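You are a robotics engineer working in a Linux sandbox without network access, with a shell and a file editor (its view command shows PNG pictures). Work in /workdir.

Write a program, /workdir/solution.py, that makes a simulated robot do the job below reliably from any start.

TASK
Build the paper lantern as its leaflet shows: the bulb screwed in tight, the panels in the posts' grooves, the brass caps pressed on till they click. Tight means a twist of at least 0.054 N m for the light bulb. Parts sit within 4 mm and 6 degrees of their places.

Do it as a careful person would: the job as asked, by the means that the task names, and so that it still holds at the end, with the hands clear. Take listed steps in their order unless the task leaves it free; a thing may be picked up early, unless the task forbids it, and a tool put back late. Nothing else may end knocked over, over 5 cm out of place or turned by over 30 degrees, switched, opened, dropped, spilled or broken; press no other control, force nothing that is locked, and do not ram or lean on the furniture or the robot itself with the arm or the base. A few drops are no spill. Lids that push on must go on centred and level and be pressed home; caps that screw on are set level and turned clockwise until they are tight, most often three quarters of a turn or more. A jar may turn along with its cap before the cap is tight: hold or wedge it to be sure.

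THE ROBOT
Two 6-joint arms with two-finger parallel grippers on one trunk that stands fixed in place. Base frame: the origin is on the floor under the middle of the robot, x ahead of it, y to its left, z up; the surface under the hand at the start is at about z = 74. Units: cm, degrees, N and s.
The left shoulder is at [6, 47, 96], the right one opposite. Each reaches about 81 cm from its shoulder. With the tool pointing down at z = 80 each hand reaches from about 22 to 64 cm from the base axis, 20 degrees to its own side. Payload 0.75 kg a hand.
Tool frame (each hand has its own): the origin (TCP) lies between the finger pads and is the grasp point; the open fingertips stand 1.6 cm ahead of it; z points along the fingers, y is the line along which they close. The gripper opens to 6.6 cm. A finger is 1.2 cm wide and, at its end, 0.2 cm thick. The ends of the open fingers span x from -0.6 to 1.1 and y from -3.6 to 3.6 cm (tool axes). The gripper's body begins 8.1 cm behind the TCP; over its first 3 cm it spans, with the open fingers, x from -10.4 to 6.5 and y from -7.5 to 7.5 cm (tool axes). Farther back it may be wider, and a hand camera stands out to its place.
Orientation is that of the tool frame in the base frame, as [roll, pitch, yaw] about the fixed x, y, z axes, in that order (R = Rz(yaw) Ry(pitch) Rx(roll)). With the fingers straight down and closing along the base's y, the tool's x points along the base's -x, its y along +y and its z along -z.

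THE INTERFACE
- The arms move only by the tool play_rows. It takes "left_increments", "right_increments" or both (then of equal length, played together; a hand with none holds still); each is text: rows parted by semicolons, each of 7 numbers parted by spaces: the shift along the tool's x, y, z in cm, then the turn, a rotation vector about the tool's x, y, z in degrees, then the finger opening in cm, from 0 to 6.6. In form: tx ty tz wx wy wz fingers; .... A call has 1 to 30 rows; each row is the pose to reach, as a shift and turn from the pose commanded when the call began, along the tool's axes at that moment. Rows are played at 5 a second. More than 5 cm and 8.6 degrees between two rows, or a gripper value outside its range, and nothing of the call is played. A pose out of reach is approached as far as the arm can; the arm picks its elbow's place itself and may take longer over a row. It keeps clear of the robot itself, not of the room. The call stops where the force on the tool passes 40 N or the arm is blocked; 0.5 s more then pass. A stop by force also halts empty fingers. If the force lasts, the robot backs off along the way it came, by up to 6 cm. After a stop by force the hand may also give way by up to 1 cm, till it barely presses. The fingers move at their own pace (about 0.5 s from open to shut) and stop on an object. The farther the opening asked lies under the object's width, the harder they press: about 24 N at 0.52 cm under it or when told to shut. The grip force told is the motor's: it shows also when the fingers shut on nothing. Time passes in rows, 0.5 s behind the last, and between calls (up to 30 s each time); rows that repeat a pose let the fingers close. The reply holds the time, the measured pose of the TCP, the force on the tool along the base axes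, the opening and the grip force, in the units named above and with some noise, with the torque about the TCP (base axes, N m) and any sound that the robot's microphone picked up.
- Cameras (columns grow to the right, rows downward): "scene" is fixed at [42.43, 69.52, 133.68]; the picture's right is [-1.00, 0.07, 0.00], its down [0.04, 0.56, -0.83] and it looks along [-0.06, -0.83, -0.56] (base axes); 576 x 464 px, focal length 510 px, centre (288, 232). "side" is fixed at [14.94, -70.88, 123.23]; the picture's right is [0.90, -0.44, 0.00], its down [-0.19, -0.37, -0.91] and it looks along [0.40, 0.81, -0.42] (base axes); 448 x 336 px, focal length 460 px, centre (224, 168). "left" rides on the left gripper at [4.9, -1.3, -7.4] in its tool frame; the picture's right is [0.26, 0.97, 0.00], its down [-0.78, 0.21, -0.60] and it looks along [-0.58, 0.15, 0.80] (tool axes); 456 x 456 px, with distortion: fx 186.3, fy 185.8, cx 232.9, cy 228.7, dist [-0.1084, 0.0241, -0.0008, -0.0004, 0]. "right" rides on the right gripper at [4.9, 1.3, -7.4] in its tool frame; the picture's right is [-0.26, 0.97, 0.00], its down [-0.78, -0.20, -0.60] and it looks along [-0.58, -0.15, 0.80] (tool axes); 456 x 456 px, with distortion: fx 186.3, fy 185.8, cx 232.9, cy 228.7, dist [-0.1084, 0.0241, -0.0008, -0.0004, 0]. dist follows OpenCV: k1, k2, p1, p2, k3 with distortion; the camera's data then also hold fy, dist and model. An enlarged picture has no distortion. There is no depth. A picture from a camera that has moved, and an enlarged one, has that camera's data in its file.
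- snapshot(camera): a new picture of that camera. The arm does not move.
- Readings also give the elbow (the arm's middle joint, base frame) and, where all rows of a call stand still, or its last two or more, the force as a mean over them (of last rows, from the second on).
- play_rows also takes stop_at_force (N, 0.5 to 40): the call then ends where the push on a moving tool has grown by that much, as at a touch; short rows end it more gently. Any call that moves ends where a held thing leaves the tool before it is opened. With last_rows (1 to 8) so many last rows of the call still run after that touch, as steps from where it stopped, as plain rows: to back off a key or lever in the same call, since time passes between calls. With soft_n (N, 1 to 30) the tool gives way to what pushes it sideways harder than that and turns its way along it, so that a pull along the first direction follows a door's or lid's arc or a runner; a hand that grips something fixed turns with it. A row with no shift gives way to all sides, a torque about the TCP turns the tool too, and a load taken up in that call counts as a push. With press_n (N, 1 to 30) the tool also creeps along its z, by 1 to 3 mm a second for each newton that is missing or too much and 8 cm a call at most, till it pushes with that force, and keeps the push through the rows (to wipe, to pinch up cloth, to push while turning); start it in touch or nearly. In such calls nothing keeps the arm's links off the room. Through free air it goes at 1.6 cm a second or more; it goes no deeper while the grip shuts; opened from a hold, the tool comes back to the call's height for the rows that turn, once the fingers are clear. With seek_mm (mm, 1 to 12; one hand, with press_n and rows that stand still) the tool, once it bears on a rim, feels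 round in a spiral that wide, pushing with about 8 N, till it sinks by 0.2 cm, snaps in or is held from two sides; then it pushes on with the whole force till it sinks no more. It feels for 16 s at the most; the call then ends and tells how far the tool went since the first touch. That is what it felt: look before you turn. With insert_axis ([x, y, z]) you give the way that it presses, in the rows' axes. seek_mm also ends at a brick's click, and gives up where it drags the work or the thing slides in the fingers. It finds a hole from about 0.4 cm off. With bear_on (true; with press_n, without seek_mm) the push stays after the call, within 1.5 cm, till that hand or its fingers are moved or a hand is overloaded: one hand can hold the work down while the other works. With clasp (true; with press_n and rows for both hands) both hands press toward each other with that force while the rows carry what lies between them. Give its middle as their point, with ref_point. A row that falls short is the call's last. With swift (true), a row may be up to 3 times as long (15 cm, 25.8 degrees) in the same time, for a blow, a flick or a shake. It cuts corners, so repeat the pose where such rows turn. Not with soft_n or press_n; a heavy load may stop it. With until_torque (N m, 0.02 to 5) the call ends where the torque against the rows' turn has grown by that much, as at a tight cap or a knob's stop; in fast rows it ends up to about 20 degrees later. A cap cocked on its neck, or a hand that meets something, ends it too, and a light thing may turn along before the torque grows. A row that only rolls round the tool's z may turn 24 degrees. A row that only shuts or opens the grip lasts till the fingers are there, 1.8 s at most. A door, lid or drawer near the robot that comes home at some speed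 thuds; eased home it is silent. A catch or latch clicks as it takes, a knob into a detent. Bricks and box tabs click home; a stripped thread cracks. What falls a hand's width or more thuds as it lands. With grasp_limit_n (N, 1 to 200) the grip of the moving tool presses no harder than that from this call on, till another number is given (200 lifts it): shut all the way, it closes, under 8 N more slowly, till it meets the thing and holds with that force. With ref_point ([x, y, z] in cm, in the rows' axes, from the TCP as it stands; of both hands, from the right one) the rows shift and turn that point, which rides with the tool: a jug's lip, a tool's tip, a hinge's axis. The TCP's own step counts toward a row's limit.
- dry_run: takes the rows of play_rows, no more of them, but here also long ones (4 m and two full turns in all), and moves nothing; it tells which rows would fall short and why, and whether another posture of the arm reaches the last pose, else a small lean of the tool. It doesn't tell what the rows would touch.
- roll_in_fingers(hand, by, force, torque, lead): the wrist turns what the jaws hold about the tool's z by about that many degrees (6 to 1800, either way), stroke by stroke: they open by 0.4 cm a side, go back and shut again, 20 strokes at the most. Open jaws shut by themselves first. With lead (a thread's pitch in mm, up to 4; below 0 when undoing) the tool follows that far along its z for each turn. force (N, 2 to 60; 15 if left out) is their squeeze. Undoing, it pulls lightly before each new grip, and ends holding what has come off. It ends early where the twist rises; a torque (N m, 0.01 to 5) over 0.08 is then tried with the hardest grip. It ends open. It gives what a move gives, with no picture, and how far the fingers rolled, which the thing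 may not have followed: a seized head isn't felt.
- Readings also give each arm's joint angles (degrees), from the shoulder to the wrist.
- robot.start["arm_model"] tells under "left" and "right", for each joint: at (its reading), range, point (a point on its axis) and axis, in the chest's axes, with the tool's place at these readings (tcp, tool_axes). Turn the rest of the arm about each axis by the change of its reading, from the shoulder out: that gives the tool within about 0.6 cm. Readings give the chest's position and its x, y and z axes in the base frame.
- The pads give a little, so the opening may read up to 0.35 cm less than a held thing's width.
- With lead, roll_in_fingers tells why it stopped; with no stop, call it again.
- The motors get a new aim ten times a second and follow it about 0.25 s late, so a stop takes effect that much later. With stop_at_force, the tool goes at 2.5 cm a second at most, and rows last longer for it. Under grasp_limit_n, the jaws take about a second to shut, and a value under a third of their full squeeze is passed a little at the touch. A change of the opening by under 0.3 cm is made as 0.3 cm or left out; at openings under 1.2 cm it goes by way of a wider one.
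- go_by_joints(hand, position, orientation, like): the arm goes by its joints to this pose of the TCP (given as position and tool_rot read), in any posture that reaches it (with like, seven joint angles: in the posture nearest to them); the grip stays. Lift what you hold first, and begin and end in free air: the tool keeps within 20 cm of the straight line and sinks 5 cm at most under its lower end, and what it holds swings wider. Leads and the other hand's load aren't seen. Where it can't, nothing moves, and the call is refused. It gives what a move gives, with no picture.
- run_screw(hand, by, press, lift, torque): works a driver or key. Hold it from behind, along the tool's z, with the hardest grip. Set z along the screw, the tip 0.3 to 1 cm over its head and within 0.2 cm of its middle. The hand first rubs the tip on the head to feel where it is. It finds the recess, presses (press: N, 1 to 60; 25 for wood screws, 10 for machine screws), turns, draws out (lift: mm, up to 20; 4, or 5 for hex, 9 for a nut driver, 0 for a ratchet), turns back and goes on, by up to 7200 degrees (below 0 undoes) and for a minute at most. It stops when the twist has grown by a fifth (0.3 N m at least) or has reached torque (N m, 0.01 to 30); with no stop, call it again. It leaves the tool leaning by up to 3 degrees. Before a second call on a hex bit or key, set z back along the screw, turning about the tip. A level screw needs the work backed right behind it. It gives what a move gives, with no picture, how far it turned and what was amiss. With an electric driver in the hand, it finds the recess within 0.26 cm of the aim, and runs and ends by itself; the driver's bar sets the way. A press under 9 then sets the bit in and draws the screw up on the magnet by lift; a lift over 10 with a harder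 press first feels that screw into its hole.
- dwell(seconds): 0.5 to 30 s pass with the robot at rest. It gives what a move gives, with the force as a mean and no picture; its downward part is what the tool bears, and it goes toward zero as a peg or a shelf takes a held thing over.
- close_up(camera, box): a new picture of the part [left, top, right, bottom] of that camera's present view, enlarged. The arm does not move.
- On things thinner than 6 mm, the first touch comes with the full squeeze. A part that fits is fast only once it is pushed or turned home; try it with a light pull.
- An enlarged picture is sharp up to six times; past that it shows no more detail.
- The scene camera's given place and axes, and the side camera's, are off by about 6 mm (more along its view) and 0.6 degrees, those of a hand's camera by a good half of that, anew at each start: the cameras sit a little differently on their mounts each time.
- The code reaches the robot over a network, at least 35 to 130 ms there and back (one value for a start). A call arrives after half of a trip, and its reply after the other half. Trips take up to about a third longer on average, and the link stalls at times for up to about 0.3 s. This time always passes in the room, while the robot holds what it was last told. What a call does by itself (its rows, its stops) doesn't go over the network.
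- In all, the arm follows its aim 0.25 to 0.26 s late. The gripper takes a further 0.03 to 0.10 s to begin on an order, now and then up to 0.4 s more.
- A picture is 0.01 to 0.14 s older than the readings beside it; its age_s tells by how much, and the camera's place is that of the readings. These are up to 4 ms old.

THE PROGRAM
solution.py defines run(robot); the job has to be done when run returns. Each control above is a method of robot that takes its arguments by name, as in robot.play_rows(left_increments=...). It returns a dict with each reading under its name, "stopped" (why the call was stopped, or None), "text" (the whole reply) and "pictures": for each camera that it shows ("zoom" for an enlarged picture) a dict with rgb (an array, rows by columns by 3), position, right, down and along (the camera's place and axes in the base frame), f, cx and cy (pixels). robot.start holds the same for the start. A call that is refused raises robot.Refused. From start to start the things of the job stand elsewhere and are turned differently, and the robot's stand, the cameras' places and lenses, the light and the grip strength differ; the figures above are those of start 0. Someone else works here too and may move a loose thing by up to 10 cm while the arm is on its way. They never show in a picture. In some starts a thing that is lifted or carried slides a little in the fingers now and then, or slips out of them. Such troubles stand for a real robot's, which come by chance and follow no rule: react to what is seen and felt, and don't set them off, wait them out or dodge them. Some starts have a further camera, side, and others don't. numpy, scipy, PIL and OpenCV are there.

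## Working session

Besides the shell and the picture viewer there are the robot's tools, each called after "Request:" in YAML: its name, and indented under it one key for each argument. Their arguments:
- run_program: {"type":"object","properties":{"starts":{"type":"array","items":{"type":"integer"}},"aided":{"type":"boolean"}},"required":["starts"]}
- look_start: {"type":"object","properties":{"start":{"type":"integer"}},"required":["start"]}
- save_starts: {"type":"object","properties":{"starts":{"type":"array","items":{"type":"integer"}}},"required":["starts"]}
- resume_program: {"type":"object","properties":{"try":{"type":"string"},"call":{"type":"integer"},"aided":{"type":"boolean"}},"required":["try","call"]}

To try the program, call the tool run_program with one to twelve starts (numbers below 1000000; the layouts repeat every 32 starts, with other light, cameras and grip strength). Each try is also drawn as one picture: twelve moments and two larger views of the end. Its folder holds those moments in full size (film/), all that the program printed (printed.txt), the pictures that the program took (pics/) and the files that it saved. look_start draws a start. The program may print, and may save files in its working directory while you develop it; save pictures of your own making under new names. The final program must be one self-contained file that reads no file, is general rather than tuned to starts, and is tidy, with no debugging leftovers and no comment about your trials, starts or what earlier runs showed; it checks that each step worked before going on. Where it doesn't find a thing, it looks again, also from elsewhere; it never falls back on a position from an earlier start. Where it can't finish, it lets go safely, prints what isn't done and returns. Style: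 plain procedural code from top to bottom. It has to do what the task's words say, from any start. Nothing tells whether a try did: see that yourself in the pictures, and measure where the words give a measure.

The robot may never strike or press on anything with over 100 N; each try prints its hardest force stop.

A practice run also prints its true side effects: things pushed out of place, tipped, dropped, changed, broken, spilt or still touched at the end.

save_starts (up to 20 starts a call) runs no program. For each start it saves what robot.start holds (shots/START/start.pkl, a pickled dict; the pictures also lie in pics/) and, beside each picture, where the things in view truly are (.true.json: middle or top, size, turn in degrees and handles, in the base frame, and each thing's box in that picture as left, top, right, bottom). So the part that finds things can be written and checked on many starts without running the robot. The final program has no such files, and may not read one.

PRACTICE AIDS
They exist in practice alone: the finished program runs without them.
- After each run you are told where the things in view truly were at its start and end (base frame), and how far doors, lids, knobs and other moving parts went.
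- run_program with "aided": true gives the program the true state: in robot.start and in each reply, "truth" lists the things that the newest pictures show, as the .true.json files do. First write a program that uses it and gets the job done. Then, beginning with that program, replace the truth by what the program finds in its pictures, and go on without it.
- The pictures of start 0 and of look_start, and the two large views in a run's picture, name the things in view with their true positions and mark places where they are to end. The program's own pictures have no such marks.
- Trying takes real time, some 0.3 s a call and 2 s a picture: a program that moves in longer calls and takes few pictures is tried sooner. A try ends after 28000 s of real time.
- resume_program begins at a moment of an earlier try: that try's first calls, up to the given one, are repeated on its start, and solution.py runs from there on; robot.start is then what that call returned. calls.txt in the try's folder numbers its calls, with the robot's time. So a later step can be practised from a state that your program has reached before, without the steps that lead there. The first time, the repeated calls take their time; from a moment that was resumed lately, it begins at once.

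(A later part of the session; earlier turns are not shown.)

Request:
run_program:
  starts: [81,90,112,113,114,115,116,117,118,119,120,121]

```text
start 81: the program ran to its end; ended at 1211 s after 678 calls; force stops 0; side effects: none; picture: runs/046_start81/film.png
truly, at the start (base frame, cm): lantern base middle [49.4, -19.3, 76.4], turned -80.0 degrees; lantern post middle [35.5, 3.3, 82.8], turned -90.0 degrees; lantern post middle [35.5, -1.9, 82.8], turned 90.0 degrees; lantern post middle [35.5, -7.1, 82.8], turned 0.0 degrees; lantern post middle [35.5, -12.3, 82.8], turned -90.0 degrees; paper panel middle [47.3, 0.0, 81.1], turned -90.0 degrees; paper panel middle [51.7, 0.0, 81.1], turned -90.0 degrees; paper panel middle [55.3, 0.0, 81.1], turned -90.0 degrees; paper panel middle [59.7, 0.0, 81.1], turned -90.0 degrees; lantern top frame middle [48.1, -37.4, 76.3], turned 83.0 degrees; light bulb middle [33.8, -43.7, 75.5], turned -18.0 degrees; brass post cap middle [37.1, -25.3, 74.8], turned 101.0 degrees; brass post cap middle [41.4, 4.9, 74.8], turned 79.0 degrees; brass post cap middle [62.6, -22.8, 74.8], turned 136.0 degrees; brass post cap middle [65.8, -8.9, 74.8], turned -98.0 degrees; yellow valve middle [36.6, -49.2, 78.2], turned -90.0 degrees
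truly, at the end (base frame, cm): lantern base middle [45.4, -17.9, 76.4], turned -120.0 degrees; lantern post middle [47.3, -25.2, 83.6], turned 59.0 degrees; lantern post middle [52.8, -15.9, 83.6], turned 150.0 degrees; lantern post middle [38.0, -19.8, 83.6], turned -30.0 degrees; lantern post middle [43.5, -10.5, 83.6], turned -121.0 degrees; paper panel middle [42.6, -22.5, 83.5], turned 149.0 degrees; paper panel middle [40.7, -15.2, 83.5], turned -121.0 degrees; paper panel middle [50.0, -20.6, 83.5], turned -120.0 degrees; paper panel middle [48.1, -13.2, 83.5], turned -30.0 degrees; lantern top frame middle [45.4, -17.8, 92.6], turned -120.0 degrees; light bulb middle [45.4, -17.9, 80.7], turned -71.0 degrees; brass post cap middle [47.3, -25.2, 92.7], turned -135.0 degrees; brass post cap middle [43.5, -10.5, 92.7], turned 90.0 degrees; brass post cap middle [38.0, -19.8, 92.7], turned 166.0 degrees; brass post cap middle [52.8, -15.9, 92.7], turned -106.0 degrees
Trouble: cap 2 is not where it was.
The lantern is built.

start 90: the program ran to its end; ended at 1209 s after 653 calls; force stops 0; side effects: none; picture: runs/046_start90/film.png
truly, at the start (base frame, cm): lantern base middle [50.2, 2.0, 76.4], turned 8.0 degrees; lantern post middle [30.5, 23.3, 82.8], turned -90.0 degrees; lantern post middle [30.5, 18.1, 82.8], turned 90.0 degrees; lantern post middle [30.5, 12.9, 82.8], turned 0.0 degrees; lantern post middle [30.5, 7.7, 82.8], turned -90.0 degrees; paper panel middle [42.3, 20.0, 81.1], turned -90.0 degrees; paper panel middle [46.7, 20.0, 81.1], turned -90.0 degrees; paper panel middle [50.3, 20.0, 81.1], turned -90.0 degrees; paper panel middle [54.7, 20.0, 81.1], turned -90.0 degrees; lantern top frame middle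 [48.4, -17.3, 76.3], turned -93.0 degrees; light bulb middle [35.5, -2.8, 75.5], turned 71.0 degrees; brass post cap middle [38.0, -11.7, 74.8], turned 9.0 degrees; brass post cap middle [36.6, 9.9, 74.8], turned -119.0 degrees; brass post cap middle [63.5, 10.8, 74.8], turned 92.0 degrees; brass post cap middle [37.2, -22.2, 74.8], turned -53.0 degrees; teal cassette case middle [39.8, 80.6, 79.8], turned -90.0 degrees
truly, at the end (base frame, cm): lantern base middle [29.7, -3.7, 76.4], turned -1.0 degrees; lantern post middle [24.3, -9.0, 83.6], turned -1.0 degrees; lantern post middle [24.4, 1.8, 83.6], turned -91.0 degrees; lantern post middle [35.1, -9.2, 83.6], turned 89.0 degrees; lantern post middle [35.2, 1.6, 83.6], turned 178.0 degrees; paper panel middle [29.7, -9.1, 83.5], turned 179.0 degrees; paper panel middle [24.3, -3.7, 83.5], turned -91.0 degrees; paper panel middle [29.7, 1.7, 83.5], turned 179.0 degrees; paper panel middle [35.1, -3.8, 83.5], turned -90.0 degrees; lantern top frame middle [29.8, -3.7, 92.6], turned -1.0 degrees; light bulb middle [29.7, -3.7, 80.7], turned -33.0 degrees; brass post cap middle [24.3, -9.0, 92.7], turned -29.0 degrees; brass post cap middle [24.4, 1.8, 92.7], turned -166.0 degrees; brass post cap middle [35.2, 1.7, 92.7], turned -98.0 degrees; brass post cap middle [35.1, -9.2, 92.7], turned -45.0 degrees; tube shield middle [31.6, -34.8, 78.3], turned 90.0 degrees
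Trouble: base is not where it was.
Trouble: cap 2 lies the other way round in the hand.
Trouble: cap 1 is no longer in the hand.
The lantern is built.

start 112: the program ran to its end; ended at 1105 s after 660 calls; force stops 0; side effects: none; picture: runs/046_start112/film.png
truly, at the start (base frame, cm): lantern base middle [53.2, 0.3, 76.4], turned 87.0 degrees; lantern post middle [35.5, 23.3, 82.8], turned -90.0 degrees; lantern post middle [35.5, 18.1, 82.8], turned 90.0 degrees; lantern post middle [35.5, 12.9, 82.8], turned 0.0 degrees; lantern post middle [35.5, 7.7, 82.8], turned -90.0 degrees; paper panel middle [47.3, 20.0, 81.1], turned -90.0 degrees; paper panel middle [51.7, 20.0, 81.1], turned -90.0 degrees; paper panel middle [55.3, 20.0, 81.1], turned -90.0 degrees; paper panel middle [59.7, 20.0, 81.1], turned -90.0 degrees; lantern top frame middle [53.8, -18.5, 76.3], turned 100.0 degrees; light bulb middle [34.6, -23.0, 75.5], turned 4.0 degrees; brass post cap middle [34.4, -12.9, 74.8], turned 46.0 degrees; brass post cap middle [36.5, -7.2, 74.8], turned 4.0 degrees; brass post cap middle [34.4, -3.0, 74.8], turned -36.0 degrees; brass post cap middle [42.5, -19.0, 74.8], turned -48.0 degrees; yellow valve middle [36.6, -29.3, 78.2], turned -90.0 degrees
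truly, at the end (base frame, cm): lantern base middle [45.0, 6.8, 76.4], turned 87.0 degrees; lantern post middle [50.6, 11.9, 83.6], turned 177.0 degrees; lantern post middle [50.1, 1.1, 83.6], turned 87.0 degrees; lantern post middle [39.8, 12.5, 83.6], turned -93.0 degrees; lantern post middle [39.3, 1.7, 83.6], turned -3.0 degrees; paper panel middle [50.4, 6.5, 83.5], turned -93.0 degrees; paper panel middle [45.2, 12.2, 83.5], turned -3.0 degrees; paper panel middle [39.5, 7.1, 83.5], turned -93.0 degrees; paper panel middle [44.7, 1.4, 83.5], turned -3.0 degrees; lantern top frame middle [44.9, 6.8, 92.6], turned 87.0 degrees; light bulb middle [45.0, 6.8, 80.7], turned -93.0 degrees; brass post cap middle [50.1, 1.1, 92.7], turned -116.0 degrees; brass post cap middle [39.8, 12.5, 92.7], turned -134.0 degrees; brass post cap middle [50.6, 11.9, 92.7], turned 59.0 degrees; brass post cap middle [39.3, 1.7, 92.7], turned 163.0 degrees; tube shield middle [36.6, -34.8, 78.3], turned 90.0 degrees
The lantern is built.

start 113: the program ran to its end; ended at 1199 s after 645 calls; force stops 0; side effects: none; picture: runs/046_start113/film.png
truly, at the start (base frame, cm): lantern base middle [49.4, -19.3, 76.4], turned -80.0 degrees; lantern post middle [35.5, 3.3, 82.8], turned -90.0 degrees; lantern post middle [35.5, -1.9, 82.8], turned 90.0 degrees; lantern post middle [35.5, -7.1, 82.8], turned 0.0 degrees; lantern post middle [35.5, -12.3, 82.8], turned -90.0 degrees; paper panel middle [47.3, 0.0, 81.1], turned -90.0 degrees; paper panel middle [51.7, 0.0, 81.1], turned -90.0 degrees; paper panel middle [55.3, 0.0, 81.1], turned -90.0 degrees; paper panel middle [59.7, 0.0, 81.1], turned -90.0 degrees; lantern top frame middle [48.1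, -37.4, 76.3], turned 83.0 degrees; light bulb middle [33.8, -43.7, 75.5], turned -18.0 degrees; brass post cap middle [37.1, -25.3, 74.8], turned 101.0 degrees; brass post cap middle [41.4, 4.9, 74.8], turned 79.0 degrees; brass post cap middle [62.6, -22.9, 74.8], turned 136.0 degrees; brass post cap middle [65.8, -8.9, 74.8], turned -98.0 degrees; yellow valve middle [36.6, -49.3, 78.2], turned -90.0 degrees
truly, at the end (base frame, cm): lantern base middle [45.2, -14.2, 76.4], turned -91.0 degrees; lantern post middle [50.5, -19.7, 83.6], turned 89.0 degrees; lantern post middle [50.7, -8.9, 83.6], turned 179.0 degrees; lantern post middle [40.0, -8.6, 83.6], turned -91.0 degrees; lantern post middle [39.7, -19.4, 83.6], turned -1.0 degrees; paper panel middle [45.1, -19.6, 83.5], turned 179.0 degrees; paper panel middle [50.7, -14.3, 83.5], turned -91.0 degrees; paper panel middle [39.8, -14.1, 83.5], turned -91.0 degrees; paper panel middle [45.4, -8.7, 83.5], turned 179.0 degrees; lantern top frame middle [45.2, -14.2, 92.6], turned 178.0 degrees; light bulb middle [45.2, -14.2, 80.7], turned -49.0 degrees; brass post cap middle [40.0, -8.6, 92.7], turned 177.0 degrees; brass post cap middle [39.7, -19.5, 92.7], turned -31.0 degrees; brass post cap middle [50.5, -19.7, 92.7], turned -170.0 degrees; brass post cap middle [50.7, -8.9, 92.7], turned 10.0 degrees
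Trouble: cap 3 is no longer in the hand.
Trouble: cap 3 is not where it was.
The lantern is built.

start 114: the program ran to its end; ended at 1165 s after 656 calls; force stops 0; side effects: none; picture: runs/046_start114/film.png
truly, at the start (base frame, cm): lantern base middle [45.1, -6.9, 76.4], turned -92.0 degrees; lantern post middle [30.5, 13.3, 82.8], turned -90.0 degrees; lantern post middle [30.5, 8.1, 82.8], turned 90.0 degrees; lantern post middle [30.5, 2.9, 82.8], turned 0.0 degrees; lantern post middle [30.5, -2.3, 82.8], turned -90.0 degrees; paper panel middle [42.3, 10.0, 81.1], turned -90.0 degrees; paper panel middle [46.7, 10.0, 81.1], turned -90.0 degrees; paper panel middle [50.3, 10.0, 81.1], turned -90.0 degrees; paper panel middle [54.7, 10.0, 81.1], turned -90.0 degrees; lantern top frame middle [45.0, -24.8, 76.3], turned -168.0 degrees; light bulb middle [30.4, -19.8, 75.5], turned 132.0 degrees; brass post cap middle [61.2, -21.2, 74.8], turned -30.0 degrees; brass post cap middle [60.6, -13.9, 74.8], turned 156.0 degrees; brass post cap middle [31.5, -9.1, 74.8], turned 93.0 degrees; brass post cap middle [25.6, -13.1, 74.8], turned -77.0 degrees; carousel platter middle [44.5, 31.5, 76.3], turned -90.0 degrees
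truly, at the end (base frame, cm): lantern base middle [41.5, -3.6, 76.4], turned -91.0 degrees; lantern post middle [36.2, 1.9, 83.6], turned -91.0 degrees; lantern post middle [47.0, 1.7, 83.6], turned 179.0 degrees; lantern post middle [46.8, -9.2, 83.6], turned 89.0 degrees; lantern post middle [36.0, -8.9, 83.6], turned -1.0 degrees; paper panel middle [41.4, -9.1, 83.5], turned 179.0 degrees; paper panel middle [46.9, -3.8, 83.5], turned -91.0 degrees; paper panel middle [36.1, -3.6, 83.5], turned -91.0 degrees; paper panel middle [41.5, 1.8, 83.5], turned -1.0 degrees; lantern top frame middle [41.5, -3.6, 92.6], turned -92.0 degrees; light bulb middle [41.5, -3.6, 80.7], turned -97.0 degrees; brass post cap middle [36.0, -9.0, 92.7], turned -154.0 degrees; brass post cap middle [46.8, -9.2, 92.7], turned -62.0 degrees; brass post cap middle [47.0, 1.7, 92.7], turned -105.0 degrees; brass post cap middle [36.2, 1.9, 92.7], turned 179.0 degrees; yellow valve middle [31.6, -39.3, 78.2], turned -90.0 degrees
Trouble: base is not where it was.
The lantern is built.

start 115: the program ran to its end; ended at 1122 s after 643 calls; force stops 0; side effects: none; picture: runs/046_start115/film.png
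truly, at the start (base frame, cm): lantern base middle [50.0, 0.8, 76.4], turned 180.0 degrees; lantern post middle [30.5, 18.3, 82.8], turned -90.0 degrees; lantern post middle [30.5, 13.1, 82.8], turned 90.0 degrees; lantern post middle [30.5, 7.9, 82.8], turned 0.0 degrees; lantern post middle [30.5, 2.7, 82.8], turned -90.0 degrees; paper panel middle [42.3, 15.0, 81.1], turned -90.0 degrees; paper panel middle [46.7, 15.0, 81.1], turned -90.0 degrees; paper panel middle [50.3, 15.0, 81.1], turned -90.0 degrees; paper panel middle [54.7, 15.0, 81.1], turned -90.0 degrees; lantern top frame middle [44.7, -16.9, 76.3], turned 164.0 degrees; light bulb middle [36.4, 6.2, 75.5], turned 137.0 degrees; brass post cap middle [35.6, 11.8, 74.8], turned 158.0 degrees; brass post cap middle [40.5, -28.4, 74.8], turned 133.0 degrees; brass post cap middle [61.4, -8.6, 74.8], turned -128.0 degrees; brass post cap middle [38.5, -5.2, 74.8], turned 52.0 degrees; yellow valve middle [31.6, -34.3, 78.2], turned -90.0 degrees
truly, at the end (base frame, cm): lantern base middle [30.0, -9.1, 76.4], turned 180.0 degrees; lantern post middle [24.6, -14.4, 83.6], turned -1.0 degrees; lantern post middle [35.4, -14.6, 83.6], turned 90.0 degrees; lantern post middle [35.4, -3.7, 83.6], turned 179.0 degrees; lantern post middle [24.6, -3.6, 83.6], turned -90.0 degrees; paper panel middle [29.9, -14.5, 83.5], turned 180.0 degrees; paper panel middle [35.4, -9.1, 83.5], turned -90.0 degrees; paper panel middle [24.6, -9.0, 83.5], turned -90.0 degrees; paper panel middle [30.0, -3.6, 83.5], turned -1.0 degrees; lantern top frame middle [30.1, -9.1, 92.6], turned 0.0 degrees; light bulb middle [30.0, -9.1, 80.7], turned -119.0 degrees; brass post cap middle [24.6, -3.6, 92.7], turned -111.0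 degrees; brass post cap middle [24.6, -14.4, 92.7], turned -85.0 degrees; brass post cap middle [35.4, -14.6, 92.7], turned -45.0 degrees; brass post cap middle [35.4, -3.7, 92.7], turned 164.0 degrees; yellow valve middle [31.6, -34.3, 78.2], turned -90.0 degrees
Trouble: cap 4 is not where it was.
The lantern is built.

start 116: the program ran to its end; ended at 1243 s after 665 calls; force stops 0; side effects: none; picture: runs/046_start116/film.png
truly, at the start (base frame, cm): lantern base middle [50.5, 2.0, 76.4], turned -90.0 degrees; lantern post middle [35.5, 23.3, 82.8], turned -90.0 degrees; lantern post middle [35.5, 18.1, 82.8], turned 90.0 degrees; lantern post middle [35.5, 12.9, 82.8], turned 0.0 degrees; lantern post middle [35.5, 7.7, 82.8], turned -90.0 degrees; paper panel middle [47.3, 20.0, 81.1], turned -90.0 degrees; paper panel middle [51.7, 20.0, 81.1], turned -90.0 degrees; paper panel middle [55.3, 20.0, 81.1], turned -90.0 degrees; paper panel middle [59.7, 20.0, 81.1], turned -90.0 degrees; lantern top frame middle [50.0, -16.2, 76.3], turned 43.0 degrees; light bulb middle [38.3, -2.0, 75.5], turned -109.0 degrees; brass post cap middle [60.5, 7.4, 74.8], turned 130.0 degrees; brass post cap middle [31.0, -11.1, 74.8], turned 134.0 degrees; brass post cap middle [30.4, 3.8, 74.8], turned -14.0 degrees; brass post cap middle [32.0, -2.3, 74.8], turned -15.0 degrees; yellow valve middle [36.6, -29.2, 78.2], turned -90.0 degrees
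truly, at the end (base frame, cm): lantern base middle [36.1, -6.2, 76.4], turned -105.0 degrees; lantern post middle [29.4, -10.0, 83.6], turned -15.0 degrees; lantern post middle [32.3, 0.4, 83.6], turned -105.0 degrees; lantern post middle [42.7, -2.4, 83.6], turned 165.0 degrees; lantern post middle [39.8, -12.9, 83.6], turned 74.0 degrees; paper panel middle [30.9, -4.8, 83.5], turned 75.0 degrees; paper panel middle [41.3, -7.6, 83.5], turned -105.0 degrees; paper panel middle [34.6, -11.4, 83.5], turned -15.0 degrees; paper panel middle [37.5, -1.0, 83.5], turned -15.0 degrees; lantern top frame middle [36.1, -6.2, 92.6], turned 74.0 degrees; light bulb middle [36.1, -6.2, 80.7], turned -51.0 degrees; brass post cap middle [42.7, -2.4, 92.7], turned 91.0 degrees; brass post cap middle [29.4, -10.0, 92.7], turned -90.0 degrees; brass post cap middle [39.8, -12.8, 92.7], turned -92.0 degrees; brass post cap middle [32.4, 0.4, 92.7], turned -180.0 degrees
The lantern is built.

start 117: the program ran to its end; ended at 1224 s after 674 calls; force stops 0; side effects: none; picture: runs/046_start117/film.png
truly, at the start (base frame, cm): lantern base middle [51.9, -2.2, 76.4], turned 116.0 degrees; lantern post middle [30.5, 18.3, 82.8], turned -90.0 degrees; lantern post middle [30.5, 13.1, 82.8], turned 90.0 degrees; lantern post middle [30.5, 7.9, 82.8], turned 0.0 degrees; lantern post middle [30.5, 2.7, 82.8], turned -90.0 degrees; paper panel middle [42.3, 15.0, 81.1], turned -90.0 degrees; paper panel middle [46.7, 15.0, 81.1], turned -90.0 degrees; paper panel middle [50.3, 15.0, 81.1], turned -90.0 degrees; paper panel middle [54.7, 15.0, 81.1], turned -90.0 degrees; lantern top frame middle [49.7, -21.9, 76.3], turned -83.0 degrees; light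 bulb middle [36.8, -24.6, 75.5], turned -112.0 degrees; brass post cap middle [31.6, -15.3, 74.8], turned 92.0 degrees; brass post cap middle [36.5, -5.1, 74.8], turned 109.0 degrees; brass post cap middle [24.9, 15.8, 74.8], turned -120.0 degrees; brass post cap middle [29.6, -5.1, 74.8], turned -103.0 degrees; carousel platter middle [44.5, 36.5, 76.3], turned -90.0 degrees
truly, at the end (base frame, cm): lantern base middle [40.2, 1.9, 76.4], turned 91.0 degrees; lantern post middle [34.8, -3.5, 83.6], turned 1.0 degrees; lantern post middle [45.5, 7.4, 83.6], turned -179.0 degrees; lantern post middle [45.7, -3.4, 83.6], turned 91.0 degrees; lantern post middle [34.6, 7.3, 83.6], turned -89.0 degrees; paper panel middle [40.2, -3.5, 83.5], turned 1.0 degrees; paper panel middle [40.1, 7.4, 83.5], turned 1.0 degrees; paper panel middle [45.6, 2.0, 83.5], turned -89.0 degrees; paper panel middle [34.7, 1.8, 83.5], turned -89.0 degrees; lantern top frame middle [40.1, 2.0, 92.6], turned 91.0 degrees; light bulb middle [40.2, 1.9, 80.7], turned -54.0 degrees; brass post cap middle [45.7, -3.4, 92.7], turned -87.0 degrees; brass post cap middle [34.8, -3.5, 92.7], turned -162.0 degrees; brass post cap middle [34.6, 7.3, 92.7], turned -178.0 degrees; brass post cap middle [45.5, 7.4, 92.7], turned -74.0 degrees; yellow valve middle [31.6, -34.3, 78.2], turned -90.0 degrees
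The lantern is built.

start 118: the program ran to its end; ended at 1217 s after 694 calls; force stops 0; side effects: none; picture: runs/046_start118/film.png
truly, at the start (base frame, cm): lantern base middle [44.2, -3.9, 76.4], turned -94.0 degrees; lantern post middle [30.5, 18.3, 82.8], turned -90.0 degrees; lantern post middle [30.5, 13.1, 82.8], turned 90.0 degrees; lantern post middle [30.5, 7.9, 82.8], turned 0.0 degrees; lantern post middle [30.5, 2.7, 82.8], turned -90.0 degrees; paper panel middle [42.3, 15.0, 81.1], turned -90.0 degrees; paper panel middle [46.7, 15.0, 81.1], turned -90.0 degrees; paper panel middle [50.3, 15.0, 81.1], turned -90.0 degrees; paper panel middle [54.7, 15.0, 81.1], turned -90.0 degrees; lantern top frame middle [50.5, -21.7, 76.3], turned -70.0 degrees; light bulb middle [28.4, -15.4, 75.5], turned 83.0 degrees; brass post cap middle [30.9, -7.7, 74.8], turned -102.0 degrees; brass post cap middle [33.1, -12.3, 74.8], turned -26.0 degrees; brass post cap middle [26.8, 23.3, 74.8], turned 159.0 degrees; brass post cap middle [38.3, -21.6, 74.8], turned 7.0 degrees; yellow valve middle [31.6, -34.2, 78.2], turned -90.0 degrees
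truly, at the end (base frame, cm): lantern base middle [40.6, 1.5, 76.4], turned -91.0 degrees; lantern post middle [35.2, -3.9, 83.6], turned -1.0 degrees; lantern post middle [46.1, 6.8, 83.6], turned 179.0 degrees; lantern post middle [45.9, -4.0, 83.6], turned 89.0 degrees; lantern post middle [35.3, 6.9, 83.6], turned -90.0 degrees; paper panel middle [46.0, 1.4, 83.5], turned -91.0 degrees; paper panel middle [35.2, 1.5, 83.5], turned -91.0 degrees; paper panel middle [40.6, -3.9, 83.5], turned -1.0 degrees; paper panel middle [40.7, 6.9, 83.5], turned -1.0 degrees; lantern top frame middle [40.6, 1.5, 92.6], turned -91.0 degrees; light bulb middle [40.6, 1.5, 80.7], turned 128.0 degrees; brass post cap middle [35.2, -3.9, 92.7], turned 176.0 degrees; brass post cap middle [46.1, 6.8, 92.7], turned -94.0 degrees; brass post cap middle [35.3, 6.9, 92.7], turned 161.0 degrees; brass post cap middle [45.9, -4.0, 92.7], turned -112.0 degrees; yellow valve middle [31.6, -34.2, 78.2], turned -90.0 degrees
Trouble: frame is not where it was.
The lantern is built.

start 119: the program ran to its end; ended at 1097 s after 642 calls; force stops 1, the hardest at 47 N; side effects: none; picture: runs/046_start119/film.png
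truly, at the start (base frame, cm): lantern base middle [55.6, 21.7, 76.4], turned 13.0 degrees; lantern post middle [35.5, 43.3, 82.8], turned -90.0 degrees; lantern post middle [35.5, 38.1, 82.8], turned 90.0 degrees; lantern post middle [35.5, 32.9, 82.8], turned 0.0 degrees; lantern post middle [35.5, 27.7, 82.8], turned -90.0 degrees; paper panel middle [47.3, 40.0, 81.1], turned -90.0 degrees; paper panel middle [51.7, 40.0, 81.1], turned -90.0 degrees; paper panel middle [55.3, 40.0, 81.1], turned -90.0 degrees; paper panel middle [59.7, 40.0, 81.1], turned -90.0 degrees; lantern top frame middle [53.7, 2.3, 76.3], turned -89.0 degrees; light bulb middle [37.1, 22.2, 75.5], turned 14.0 degrees; brass post cap middle [39.5, 5.9, 74.8], turned -29.0 degrees; brass post cap middle [30.7, -4.0, 74.8], turned -167.0 degrees; brass post cap middle [43.5, 15.4, 74.8], turned 148.0 degrees; brass post cap middle [33.0, 7.4, 74.8], turned 117.0 degrees; yellow valve middle [36.6, -9.3, 78.2], turned -90.0 degrees
truly, at the end (base frame, cm): lantern base middle [52.8, 25.5, 76.4], turned 15.0 degrees; lantern post middle [49.0, 18.8, 83.6], turned 15.0 degrees; lantern post middle [56.6, 32.1, 83.6], turned -164.0 degrees; lantern post middle [46.2, 29.2, 83.6], turned -75.0 degrees; lantern post middle [59.4, 21.7, 83.6], turned 106.0 degrees; paper panel middle [57.9, 27.0, 83.5], turned -74.0 degrees; paper panel middle [47.5, 24.1, 83.5], turned -75.0 degrees; paper panel middle [54.2, 20.3, 83.5], turned 16.0 degrees; paper panel middle [51.3, 30.7, 83.5], turned -164.0 degrees; lantern top frame middle [52.8, 25.5, 92.6], turned -75.0 degrees; light bulb middle [52.8, 25.5, 80.7], turned -107.0 degrees; brass post cap middle [59.3, 21.8, 92.7], turned 69.0 degrees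; brass post cap middle [46.2, 29.2, 92.7], turned 120.0 degrees; brass post cap middle [49.0, 18.8, 92.7], turned -164.0 degrees; brass post cap middle [56.6, 32.1, 92.7], turned 116.0 degrees
Trouble: cap 3 is not seen in the hand.
Trouble: cap 3 is not seen in the hand.
Trouble: cap 3 is not seen in the hand.
Trouble: cap 3 is not seen in the hand.
The lantern is built.

start 120: the program ran to its end; ended at 1080 s after 602 calls; force stops 0; side effects: none; picture: runs/046_start120/film.png
truly, at the start (base frame, cm): lantern base middle [43.0, 3.6, 76.4], turned -81.0 degrees; lantern post middle [30.5, 23.3, 82.8], turned -90.0 degrees; lantern post middle [30.5, 18.1, 82.8], turned 90.0 degrees; lantern post middle [30.5, 12.9, 82.8], turned 0.0 degrees; lantern post middle [30.5, 7.7, 82.8], turned -90.0 degrees; paper panel middle [42.3, 20.0, 81.1], turned -90.0 degrees; paper panel middle [46.7, 20.0, 81.1], turned -90.0 degrees; paper panel middle [50.3, 20.0, 81.1], turned -90.0 degrees; paper panel middle [54.7, 20.0, 81.1], turned -90.0 degrees; lantern top frame middle [52.9, -15.9, 76.3], turned 108.0 degrees; light bulb middle [30.2, -23.1, 75.5], turned 178.0 degrees; brass post cap middle [38.7, -9.1, 74.8], turned 108.0 degrees; brass post cap middle [25.8, -14.5, 74.8], turned 23.0 degrees; brass post cap middle [37.3, 16.5, 74.8], turned -137.0 degrees; brass post cap middle [56.6, -3.5, 74.8], turned 108.0 degrees; yellow valve middle [31.6, -29.3, 78.2], turned -90.0 degrees
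truly, at the end (base frame, cm): lantern base middle [40.2, 5.7, 76.4], turned -90.0 degrees; lantern post middle [45.6, 11.1, 83.6], turned 179.0 degrees; lantern post middle [34.8, 11.2, 83.6], turned -90.0 degrees; lantern post middle [45.5, 0.3, 83.6], turned 90.0 degrees; lantern post middle [34.7, 0.3, 83.6], turned 0.0 degrees; paper panel middle [40.2, 11.2, 83.5], turned -180.0 degrees; paper panel middle [34.8, 5.8, 83.5], turned 90.0 degrees; paper panel middle [40.1, 0.4, 83.5], turned 0.0 degrees; paper panel middle [45.5, 5.7, 83.5], turned -90.0 degrees; lantern top frame middle [40.2, 5.7, 92.6], turned 90.0 degrees; light bulb middle [40.2, 5.7, 80.7], turned -110.0 degrees; brass post cap middle [34.7, 0.3, 92.7], turned -168.0 degrees; brass post cap middle [34.8, 11.2, 92.7], turned -163.0 degrees; brass post cap middle [45.6, 11.1, 92.7], turned 83.0 degrees; brass post cap middle [45.5, 0.3, 92.7], turned -76.0 degrees; tube shield middle [31.6, -34.8, 78.3], turned 90.0 degrees
The lantern is built.

start 121: the program ran to its end; ended at 1196 s after 681 calls; force stops 0; side effects: none; picture: runs/046_start121/film.png
truly, at the start (base frame, cm): lantern base middle [48.6, 3.1, 76.4], turned 8.0 degrees; lantern post middle [35.5, 23.3, 82.8], turned -90.0 degrees; lantern post middle [35.5, 18.1, 82.8], turned 90.0 degrees; lantern post middle [35.5, 12.9, 82.8], turned 0.0 degrees; lantern post middle [35.5, 7.7, 82.8], turned -90.0 degrees; paper panel middle [47.3, 20.0, 81.1], turned -90.0 degrees; paper panel middle [51.7, 20.0, 81.1], turned -90.0 degrees; paper panel middle [55.3, 20.0, 81.1], turned -90.0 degrees; paper panel middle [59.7, 20.0, 81.1], turned -90.0 degrees; lantern top frame middle [56.2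, -16.6, 76.3], turned -109.0 degrees; light bulb middle [31.0, -26.1, 75.5], turned -68.0 degrees; brass post cap middle [44.3, -14.6, 74.8], turned 7.0 degrees; brass post cap middle [35.7, -0.4, 74.8], turned 101.0 degrees; brass post cap middle [35.2, 31.3, 74.8], turned 29.0 degrees; brass post cap middle [60.3, 1.9, 74.8], turned 116.0 degrees; yellow valve middle [36.6, -29.3, 78.2], turned -90.0 degrees
truly, at the end (base frame, cm): lantern base middle [36.3, -5.8, 76.4], turned -15.0 degrees; lantern post middle [29.7, -9.7, 83.6], turned -15.0 degrees; lantern post middle [32.5, 0.7, 83.6], turned -104.0 degrees; lantern post middle [42.9, -2.0, 83.6], turned 165.0 degrees; lantern post middle [40.1, -12.4, 83.6], turned 76.0 degrees; paper panel middle [31.0, -4.5, 83.5], turned 75.0 degrees; paper panel middle [37.7, -0.6, 83.5], turned -14.0 degrees; paper panel middle [34.9, -11.1, 83.5], turned -15.0 degrees; paper panel middle [41.5, -7.2, 83.5], turned -105.0 degrees; lantern top frame middle [36.3, -5.8, 92.6], turned 166.0 degrees; light bulb middle [36.3, -5.8, 80.7], turned -46.0 degrees; brass post cap middle [29.7, -9.7, 92.7], turned -83.0 degrees; brass post cap middle [40.1, -12.4, 92.7], turned -74.0 degrees; brass post cap middle [32.5, 0.7, 92.7], turned -180.0 degrees; brass post cap middle [42.9, -2.0, 92.7], turned -179.0 degrees; tube shield middle [36.6, -34.8, 78.3], turned 90.0 degrees
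The lantern is built.
```

```bash
cd /workdir; for d in runs/046_start*; do echo $d $(tail -1 $d/log.txt) "tq" $(grep roll_wrist $d/log.txt | awk '{for(i=1;i<=NF;i++) if($i=="tq") print $(i+1)}' | tail -3 | head -2| tr '\n' ' ') "snaps" $(grep -c "heard.*snap" $d/log.txt) pops $(grep -c "heard.*pop" $d/log.txt); done; grep -h "heard" runs/046_start*/log.txt | sed 's/.*heard/heard/' | sed -E 's/[0-9.]+ s//g' | cut -c1-80 | sort | uniq -c | sort -rn | head -20; ./lg 046_start119 | grep -v " see " | grep -n -B14 -A25 "not seen in the hand" | cut -c1-170 | head -90
```

```text
runs/046_start112 [660 1105s] END real 1276s cpu 116s rss 382 tq 0.15 0.28 snaps 4 pops 0
runs/046_start113 [645 1199s] END real 1604s cpu 225s rss 299 tq 0.29 0.20 snaps 4 pops 0
runs/046_start114 [656 1165s] END real 1527s cpu 178s rss 299 tq 0.19 0.20 snaps 4 pops 0
runs/046_start115 [643 1122s] END real 1330s cpu 145s rss 628 tq 0.13 0.23 snaps 4 pops 0
runs/046_start116 [665 1243s] END real 1551s cpu 193s rss 507 tq 0.20 0.26 snaps 4 pops 0
runs/046_start117 [674 1224s] END real 1561s cpu 196s rss 373 tq 0.12 0.33 snaps 4 pops 0
runs/046_start118 [694 1217s] END real 1543s cpu 177s rss 489 tq 0.21 0.19 snaps 4 pops 0
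runs/046_start119 [642 1097s] END real 1398s cpu 151s rss 644 tq 0.19 0.30 snaps 4 pops 0
runs/046_start120 [602 1080s] END real 1400s cpu 160s rss 625 tq 0.14 0.24 snaps 4 pops 0
runs/046_start121 [681 1196s] END real 1483s cpu 164s rss 495 tq 0.13 0.12 snaps 4 pops 0
runs/046_start81 [678 1211s] END real 1651s cpu 218s rss 375 tq 0.24 0.15 snaps 4 pops 0
runs/046_start90 [653 1209s] END real 1519s cpu 196s rss 633 tq 0.13 0.15 snaps 4 pops 0
     46 heard: snap
      1 heard: snap | stopped in row 2 (left hand): the held thing left the tool; the co
      1 heard: snap | stopped in row 1 (left hand): the force on the tool passed its lim
251-[418 769s]   -> pressing_pose left opening 0.70 x [-0. -1. -0.] y [-1.  0.  0.] z [ 0.  0. -1.]
252-[424 780s]    reply play_rows heard: snap
253-[424 780s]   press tips mm [ 0.6  0.2 -0.1] [56.56 32.22 94.13] F [ 0.    0.02 -1.5 ] read [-3.6  0.7  4.2] w 0.74 0.00
254-[425 781s]   press tips mm [ 0.6  0.3 -0.4] [56.56 32.23 94.1 ] F [-0. -0. -5.] read [-2.9  0.7 10.3] w 0.74 0.10
255-[426 782s]   press tips mm [ 1.6 -0.1  1.8] [56.66 32.19 94.32] F [0. 0. 0.] read [ 0.2 -0.4 -3.2] w 0.74 0.00
256-[430 785s]   -> cap_gap cap 4 gap mm 0.53 sd 0.020 snaps 1
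257-[430 785s] CHECKPOINT press_caps 11
258-[430 785s] ===== fit_next cap
259-[430 785s] pick_up left cap 3 lean 22 az 12 at [-1.    0.    1.34] [31.95 -3.88 74.85] yaw -167.7 tilt 92.2
260-[438 800s]   -> line_up None sd 0.172 mm [318.7 -37.5 791.5] deg [ 120.7   14.  -120.9]
261-[438 800s]   -> pick_up width 1.57
262-[444 814s]   -> line_up frame sd 0.103 mm [-53.1  53.1  39. ] deg [  0.3   1.1 -59. ]
263-[447 817s]   -> hover mm [ 0.2 -0.7  0.8] deg [ 0.   0.  -0.2]
264-[448 819s]   -> ease_in mm [-1.   2.  -3.3] deg [-0.   1.1  0.4] F [-0.  -0.  -1.5] read [ 2.  -2.7  5.5]
265:[450 819s] !! Trouble: cap 3 is not seen in the hand.
266-[454 822s]   -> line_up frame sd 0.116 mm [-56.6  53.7  40.2] deg [ -0.9  -0.  -59. ]
267-[455 824s]   -> hover mm [ 0.5  0.1 -0.9] deg [-0.  -0.2 -0. ]
268-[456 825s]   -> ease_in mm [-1.   1.8 -3.2] deg [-0.   1.   0.3] F [-0.  -0.  -1.5] read [ 0.6 -0.6  4.5]
269:[458 825s] !! Trouble: cap 3 is not seen in the hand.
270-[459 827s] put_down left [31.93 -3.89 74.86] yaw -167.6 tilt 91.2
271-[464 835s]   -> line_up None sd 0.115 mm [316.3 -39.8 790.5] deg [ 121.5   11.9 -122. ]
272-[465 837s]   -> hover mm [ 0.2 -0.3  0.2] deg [ 0.1 -0.1  0.2]
273-[466 838s]   -> ease_in mm [0.6 0.4 1.6] deg [-0.2 -0.3  0.3] F [-0. -0. -1.] read [-2.2  7.   5.5]
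274-[466 838s] let_go left cap 3 [31.78 -3.96 74.94] yaw -167.4 tilt 90.8 lean 22 az 14
275-[469 841s] pick_up left cap 3 lean 20 az 13 at [-1.    0.    1.34] [31.9  -4.16 74.85] yaw -166.9 tilt 89.7
276-[477 851s]   -> line_up None sd 0.177 mm [319.3 -41.4 793.6] deg [ 124.8   13.  -117.9]
277-[477 851s]   -> pick_up width 1.58
278-[482 866s]   -> line_up frame sd 0.121 mm [-54.9  51.4  38.2] deg [  0.5  -1.1 -44.8]
279-[484 868s]   -> hover mm [ 0.1  0.1 -1. ] deg [-0.2 -0.1 -0.1]
280-[485 870s]   -> ease_in mm [-1.1  1.6 -3.9] deg [0.2 0.8 0.4] F [-0.  -0.  -1.5] read [ 1.  -0.7  3.8]
281:[487 870s] !! Trouble: cap 3 is not seen in the hand.
282:[493 874s] !! Trouble: cap 3 is not seen in the hand.
283-[493 874s] put_down left [31.89 -4.14 74.85] yaw -166.8 tilt 89.7
284-[497 883s]   -> line_up None sd 0.173 mm [316.3 -39.8 790.3] deg [ 116.4   15.7 -122. ]
285-[499 886s]   -> hover mm [-0.1  1.5 -0.7] deg [-0.   0.2  0.4]
286-[500 887s]   -> ease_in mm [-1.   2.8  1.5] deg [-0.2 -0.2  0.5] F [-0. -0. -1.] read [-0.6 -0.3  2. ]
287-[500 887s] let_go left cap 3 [31.8  -4.45 74.96] yaw -166.6 tilt 89.4 lean 19 az 12
288-[503 890s] pick_up left cap 3 lean 20 az 14 at [-1.    0.    1.34] [31.96 -4.4  74.86] yaw -166.1 tilt 89.6
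289-[510 899s]   -> line_up None sd 0.154 mm [319.8 -46.4 795.8] deg [ 123.6   12.7 -116.5]
290-[510 899s]   -> pick_up width 1.58
291-[514 907s]   -> line_up frame sd 0.025 mm [52.6 54.  38.3] deg [  -3.8    0.3 -149.6]
292-[515 909s]   -> hover mm [-0.6  0.4 -0.2] deg [ 0.1  0.1 -0.3]
293-[516 910s]   -> ease_in mm [-1.4 -1.3 -3.7] deg [-0.2  0.6 -0.2] F [-0.  -0.  -1.5] read [ 0.6 -0.1  3.1]
294-[517 910s]   -> line_up frame sd 0.069 mm [55.6 55.5 11.2] deg [   0.7    0.5 -150.5]
295-[517 910s] let_go left cap 3 [45.86 29.41 91.48] yaw -44.7 tilt 0.6 lean -70 az -45
296-[520 913s]   -> is_seated cap 3 1 True mm [-1.   0.8  1.3] deg [  0.2  -0.6 -60.2]
297-[520 913s] CHECKPOINT fit_next 12
298-[520 913s] ===== press_caps
299-[520 913s]   -> pressing_pose left opening 0.77 x [-0.71  0.71 -0.  ] y [0.71 0.71 0.  ] z [ 0. -0. -1.]
300-[527 928s]   press tips mm [1.2 1.1 1.6] [46.11 29.56 94.19] F [ 0.   -0.01 -1.5 ] read [-0.1  0.8  7.7] w 0.82 0.00
301-[528 928s]   press tips mm [1.2 0.7 1.1] [46.11 29.51 94.14] F [-0. -0. -5.] read [ 3.  -1.2 15. ] w 0.82 0.10
302-[529 929s]   press tips mm [1.6 1.2 0.7] [46.07 29.51 94.1 ] F [-0. -0. -8.] read [ 3.2 -1.7 16.5] w 0.82 0.20
303-[530 930s]   press tips mm [1.8 1.5 0.4] [46.03 29.5  94.07] F [ -0.  -0. -11.] read [ 1.4  0.2 17.6] w 0.82 0.60
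304-[531 931s]   press tips mm [1.5 1.6 0.3] [45.98 29.47 94.06] F [ -0.  -0. -14.] read [ 4.1 -0.8 23.3] w 0.82 0.40
305-[532 932s]   press tips mm [1.5 1.7 0.2] [45.98 29.47 94.05] F [ -0.  -0. -17.] read [ 1.1 -0.2 24.4] w 0.82 0.30
306-[533 932s]   press tips mm [1.3 1.9 0.1] [45.97 29.47 94.04] F [ -0.  -0. -20.] read [ 2.7 -0.8 27.1] w 0.82 0.00
307-[534 933s]   press tips mm [ 1.   1.9 -0.1] [45.96 29.45 94.02] F [ -0.  -0. -23.] read [ 5.  -0.8 34.5] w 0.82 0.20
```

```bash
cd /workdir; ./lg 046_start119 see | awk '{n=substr($1,2)+0; if((n>=438 && n<=458)||(n>=482&&n<=493)||(n>=533&&n<=542)) print}' | cut -c1-170; ./vw 046_start119 4 380 442 443 444 449 450 486 487 493
```

```text
[438 800s]    see 438 side cap 3 q0.84 n63 s0  [ 0.   -0.02 -0.06] [-0.3 -1.   0. ]
[438 800s]   -> line_up None sd 0.172 mm [318.7 -37.5 791.5] deg [ 120.7   14.  -120.9]
[438 800s]   -> pick_up width 1.57
[441 808s]    see 441 left frame q0.72 n396 s1  [-0.03  0.12 -0.07] [0.  0.1 0. ]
[441 808s]    see 441 left cap 3 hidden
[442 808s]    see 442 left frame q0.68 n391 s0  [ 0. -0. -0.] [-0.  0. -0.]
[442 808s]    see 442 left cap 3 hidden
[444 814s]    see 444 right frame q0.49 n310 s12  [ 0.3  -0.02  0.19] [-0.1  0.1  0.6]
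[444 814s]    see 444 right cap 3 q0.84 n22 s0  [-0.04  0.    0.05] [-0.7  1.3  0.4]
[444 814s]   -> line_up frame sd 0.103 mm [-53.1  53.1  39. ] deg [  0.3   1.1 -59. ]
[447 817s]   -> hover mm [ 0.2 -0.7  0.8] deg [ 0.   0.  -0.2]
[448 819s]   -> ease_in mm [-1.   2.  -3.3] deg [-0.   1.1  0.4] F [-0.  -0.  -1.5] read [ 2.  -2.7  5.5]
[449 819s]    see 449 left frame q0.73 n456 s1  [-0.05  0.07 -0.02] [ 0.1 -0.1 -0.2]
[449 819s]    see 449 left cap 3 hidden
[450 819s]    see 450 right frame q0.55 n310 s2  [ 0.05  0.   -0.02] [0.  0.1 0.1]
[450 819s]    see 450 right cap 3 hidden
[450 819s] !! Trouble: cap 3 is not seen in the hand.
[453 822s]    see 453 right frame q0.56 n307 s1  [ 0.07 -0.    0.01] [-0.   0.1 -0. ]
[453 822s]    see 453 right cap 3 q0.79 n40 s0  [0.   0.01 0.01] [-0.8 -0.2  0.5]
[454 822s]    see 454 left frame q0.70 n390 s3  [-0.08  0.02  0.01] [-0.  -0.1 -0. ]
[454 822s]    see 454 left cap 3 hidden
[454 822s]   -> line_up frame sd 0.116 mm [-56.6  53.7  40.2] deg [ -0.9  -0.  -59. ]
[455 824s]   -> hover mm [ 0.5  0.1 -0.9] deg [-0.  -0.2 -0. ]
[456 825s]   -> ease_in mm [-1.   1.8 -3.2] deg [-0.   1.   0.3] F [-0.  -0.  -1.5] read [ 0.6 -0.6  4.5]
[457 825s]    see 457 left frame q0.74 n452 s1  [-0.02 -0.01 -0.04] [ 0.1 -0.1  0.1]
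[457 825s]    see 457 left cap 3 hidden
[458 825s]    see 458 right frame q0.55 n313 s1  [ 0.03  0.02 -0.  ] [-0.   0.1 -0. ]
[458 825s]    see 458 right cap 3 hidden
[458 825s] !! Trouble: cap 3 is not seen in the hand.
[482 866s]    see 482 left frame q0.71 n399 s0  [ 0.   -0.   -0.01] [ 0. -0.  0.]
[482 866s]    see 482 left cap 3 q0.89 n16 s0  [ 0.03  0.   -0.02] [ 0.3 -0.  -0.1]
[482 866s]   -> line_up frame sd 0.121 mm [-54.9  51.4  38.2] deg [  0.5  -1.1 -44.8]
[484 868s]   -> hover mm [ 0.1  0.1 -1. ] deg [-0.2 -0.1 -0.1]
[485 870s]   -> ease_in mm [-1.1  1.6 -3.9] deg [0.2 0.8 0.4] F [-0.  -0.  -1.5] read [ 1.  -0.7  3.8]
[486 870s]    see 486 left frame q0.75 n505 s0  [-0.05  0.02 -0.02] [-0.  -0.   0.3]
[486 870s]    see 486 left cap 3 hidden
[487 870s]    see 487 left frame q0.73 n505 s0  [-0.  0.  0.] [ 0. -0. -0.]
[487 870s]    see 487 left cap 3 hidden
[487 870s] !! Trouble: cap 3 is not seen in the hand.
[489 872s]    see 489 scene cap 1 q0.65 n89 s1  [ 0.   -0.01  0.  ] [-0.  -0.1  0. ]
[490 872s]    see 490 scene cap 2 q0.75 n61 s0  [-0. -0. -0.] [ 0.1 -0.1 -0. ]
[492 874s]    see 492 left frame q0.71 n403 s0  [ 0.03 -0.01  0.01] [ 0.  -0.1 -0.1]
[492 874s]    see 492 left cap 3 hidden
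[493 874s]    see 493 left frame q0.72 n408 s0  [-0.  0.  0.] [-0. -0.  0.]
[493 874s]    see 493 left cap 3 hidden
[493 874s] !! Trouble: cap 3 is not seen in the hand.
[493 874s] put_down left [31.89 -4.14 74.85] yaw -166.8 tilt 89.7
[533 932s]   press tips mm [1.3 1.9 0.1] [45.97 29.47 94.04] F [ -0.  -0. -20.] read [ 2.7 -0.8 27.1] w 0.82 0.00
[534 933s]   press tips mm [ 1.   1.9 -0.1] [45.96 29.45 94.02] F [ -0.  -0. -23.] read [ 5.  -0.8 34.5] w 0.82 0.20
[535 934s]   press tips mm [ 0.6  1.8 -0.1] [45.94 29.44 94.02] F [ -0.  -0. -26.] read [ 0.5  0.8 31.1] w 0.82 0.40
[536 935s]   press tips mm [ 0.2  1.8 -0.1] [45.93 29.44 94.02] F [ -0.  -0. -29.] read [ 0.  -0.5 33.3] w 0.82 0.50
[537 936s]    reply play_rows heard: snap | stopped in row 1 (left hand): the force on the tool passed its limit at 47 N (the readings are from after the stop); the comma
[538 937s]   press tips mm [-0.8  1.   0.8] [45.88 29.37 94.11] F [ -0.  -0. -32.] read [ 4.4 -3.1  4.3] w 0.82 0.10
[539 937s]   press tips mm [-0.5 -0.8  0.9] [45.93 29.37 94.12] F [0. 0. 0.] read [-5.9  2.9  0. ] w 0.82 0.20
[542 940s]    see 542 right frame q0.54 n384 s4  [-0.03 -0.23 -0.27] [ 0.2  0.3 -0.6]
[542 940s]    see 542 right cap 3 q0.64 n34 s1  [ 0.04  0.   -0.13] [-0.1  0.2  0. ]Traceback (most recent call last):
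  File "/workdir/./vw", line 10, in <module>
    else: im=np.array(Image.open(glob.glob(f'/workdir/runs/{run}*/views/{n:04d}.jpg')[0]))
                                 ~~~~~~~~~~~~~~~~~~~~~~~~~~~~~~~~~~~~~~~~~~~~~~~~~~~~^^^
IndexError: list index out of range
```

View /tmp/m.png

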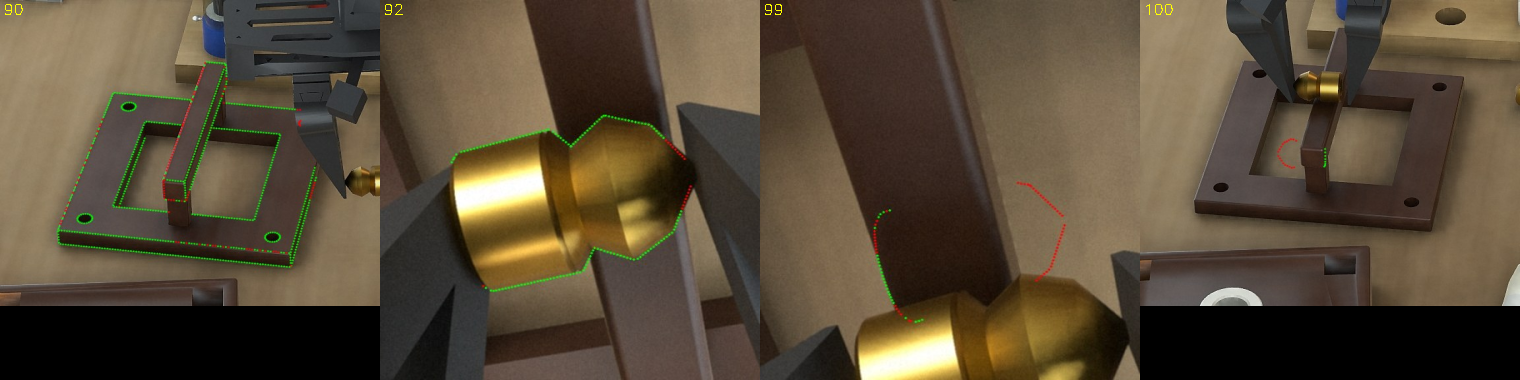

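```bash
cd /workdir; ./vw 046_start119 4 380 437 441 444 449 450 482 486 514
```

```text
Traceback (most recent call last):
  File "/workdir/./vw", line 10, in <module>
    else: im=np.array(Image.open(glob.glob(f'/workdir/runs/{run}*/views/{n:04d}.jpg')[0]))
                                 ~~~~~~~~~~~~~~~~~~~~~~~~~~~~~~~~~~~~~~~~~~~~~~~~~~~~^^^
IndexError: list index out of range
```

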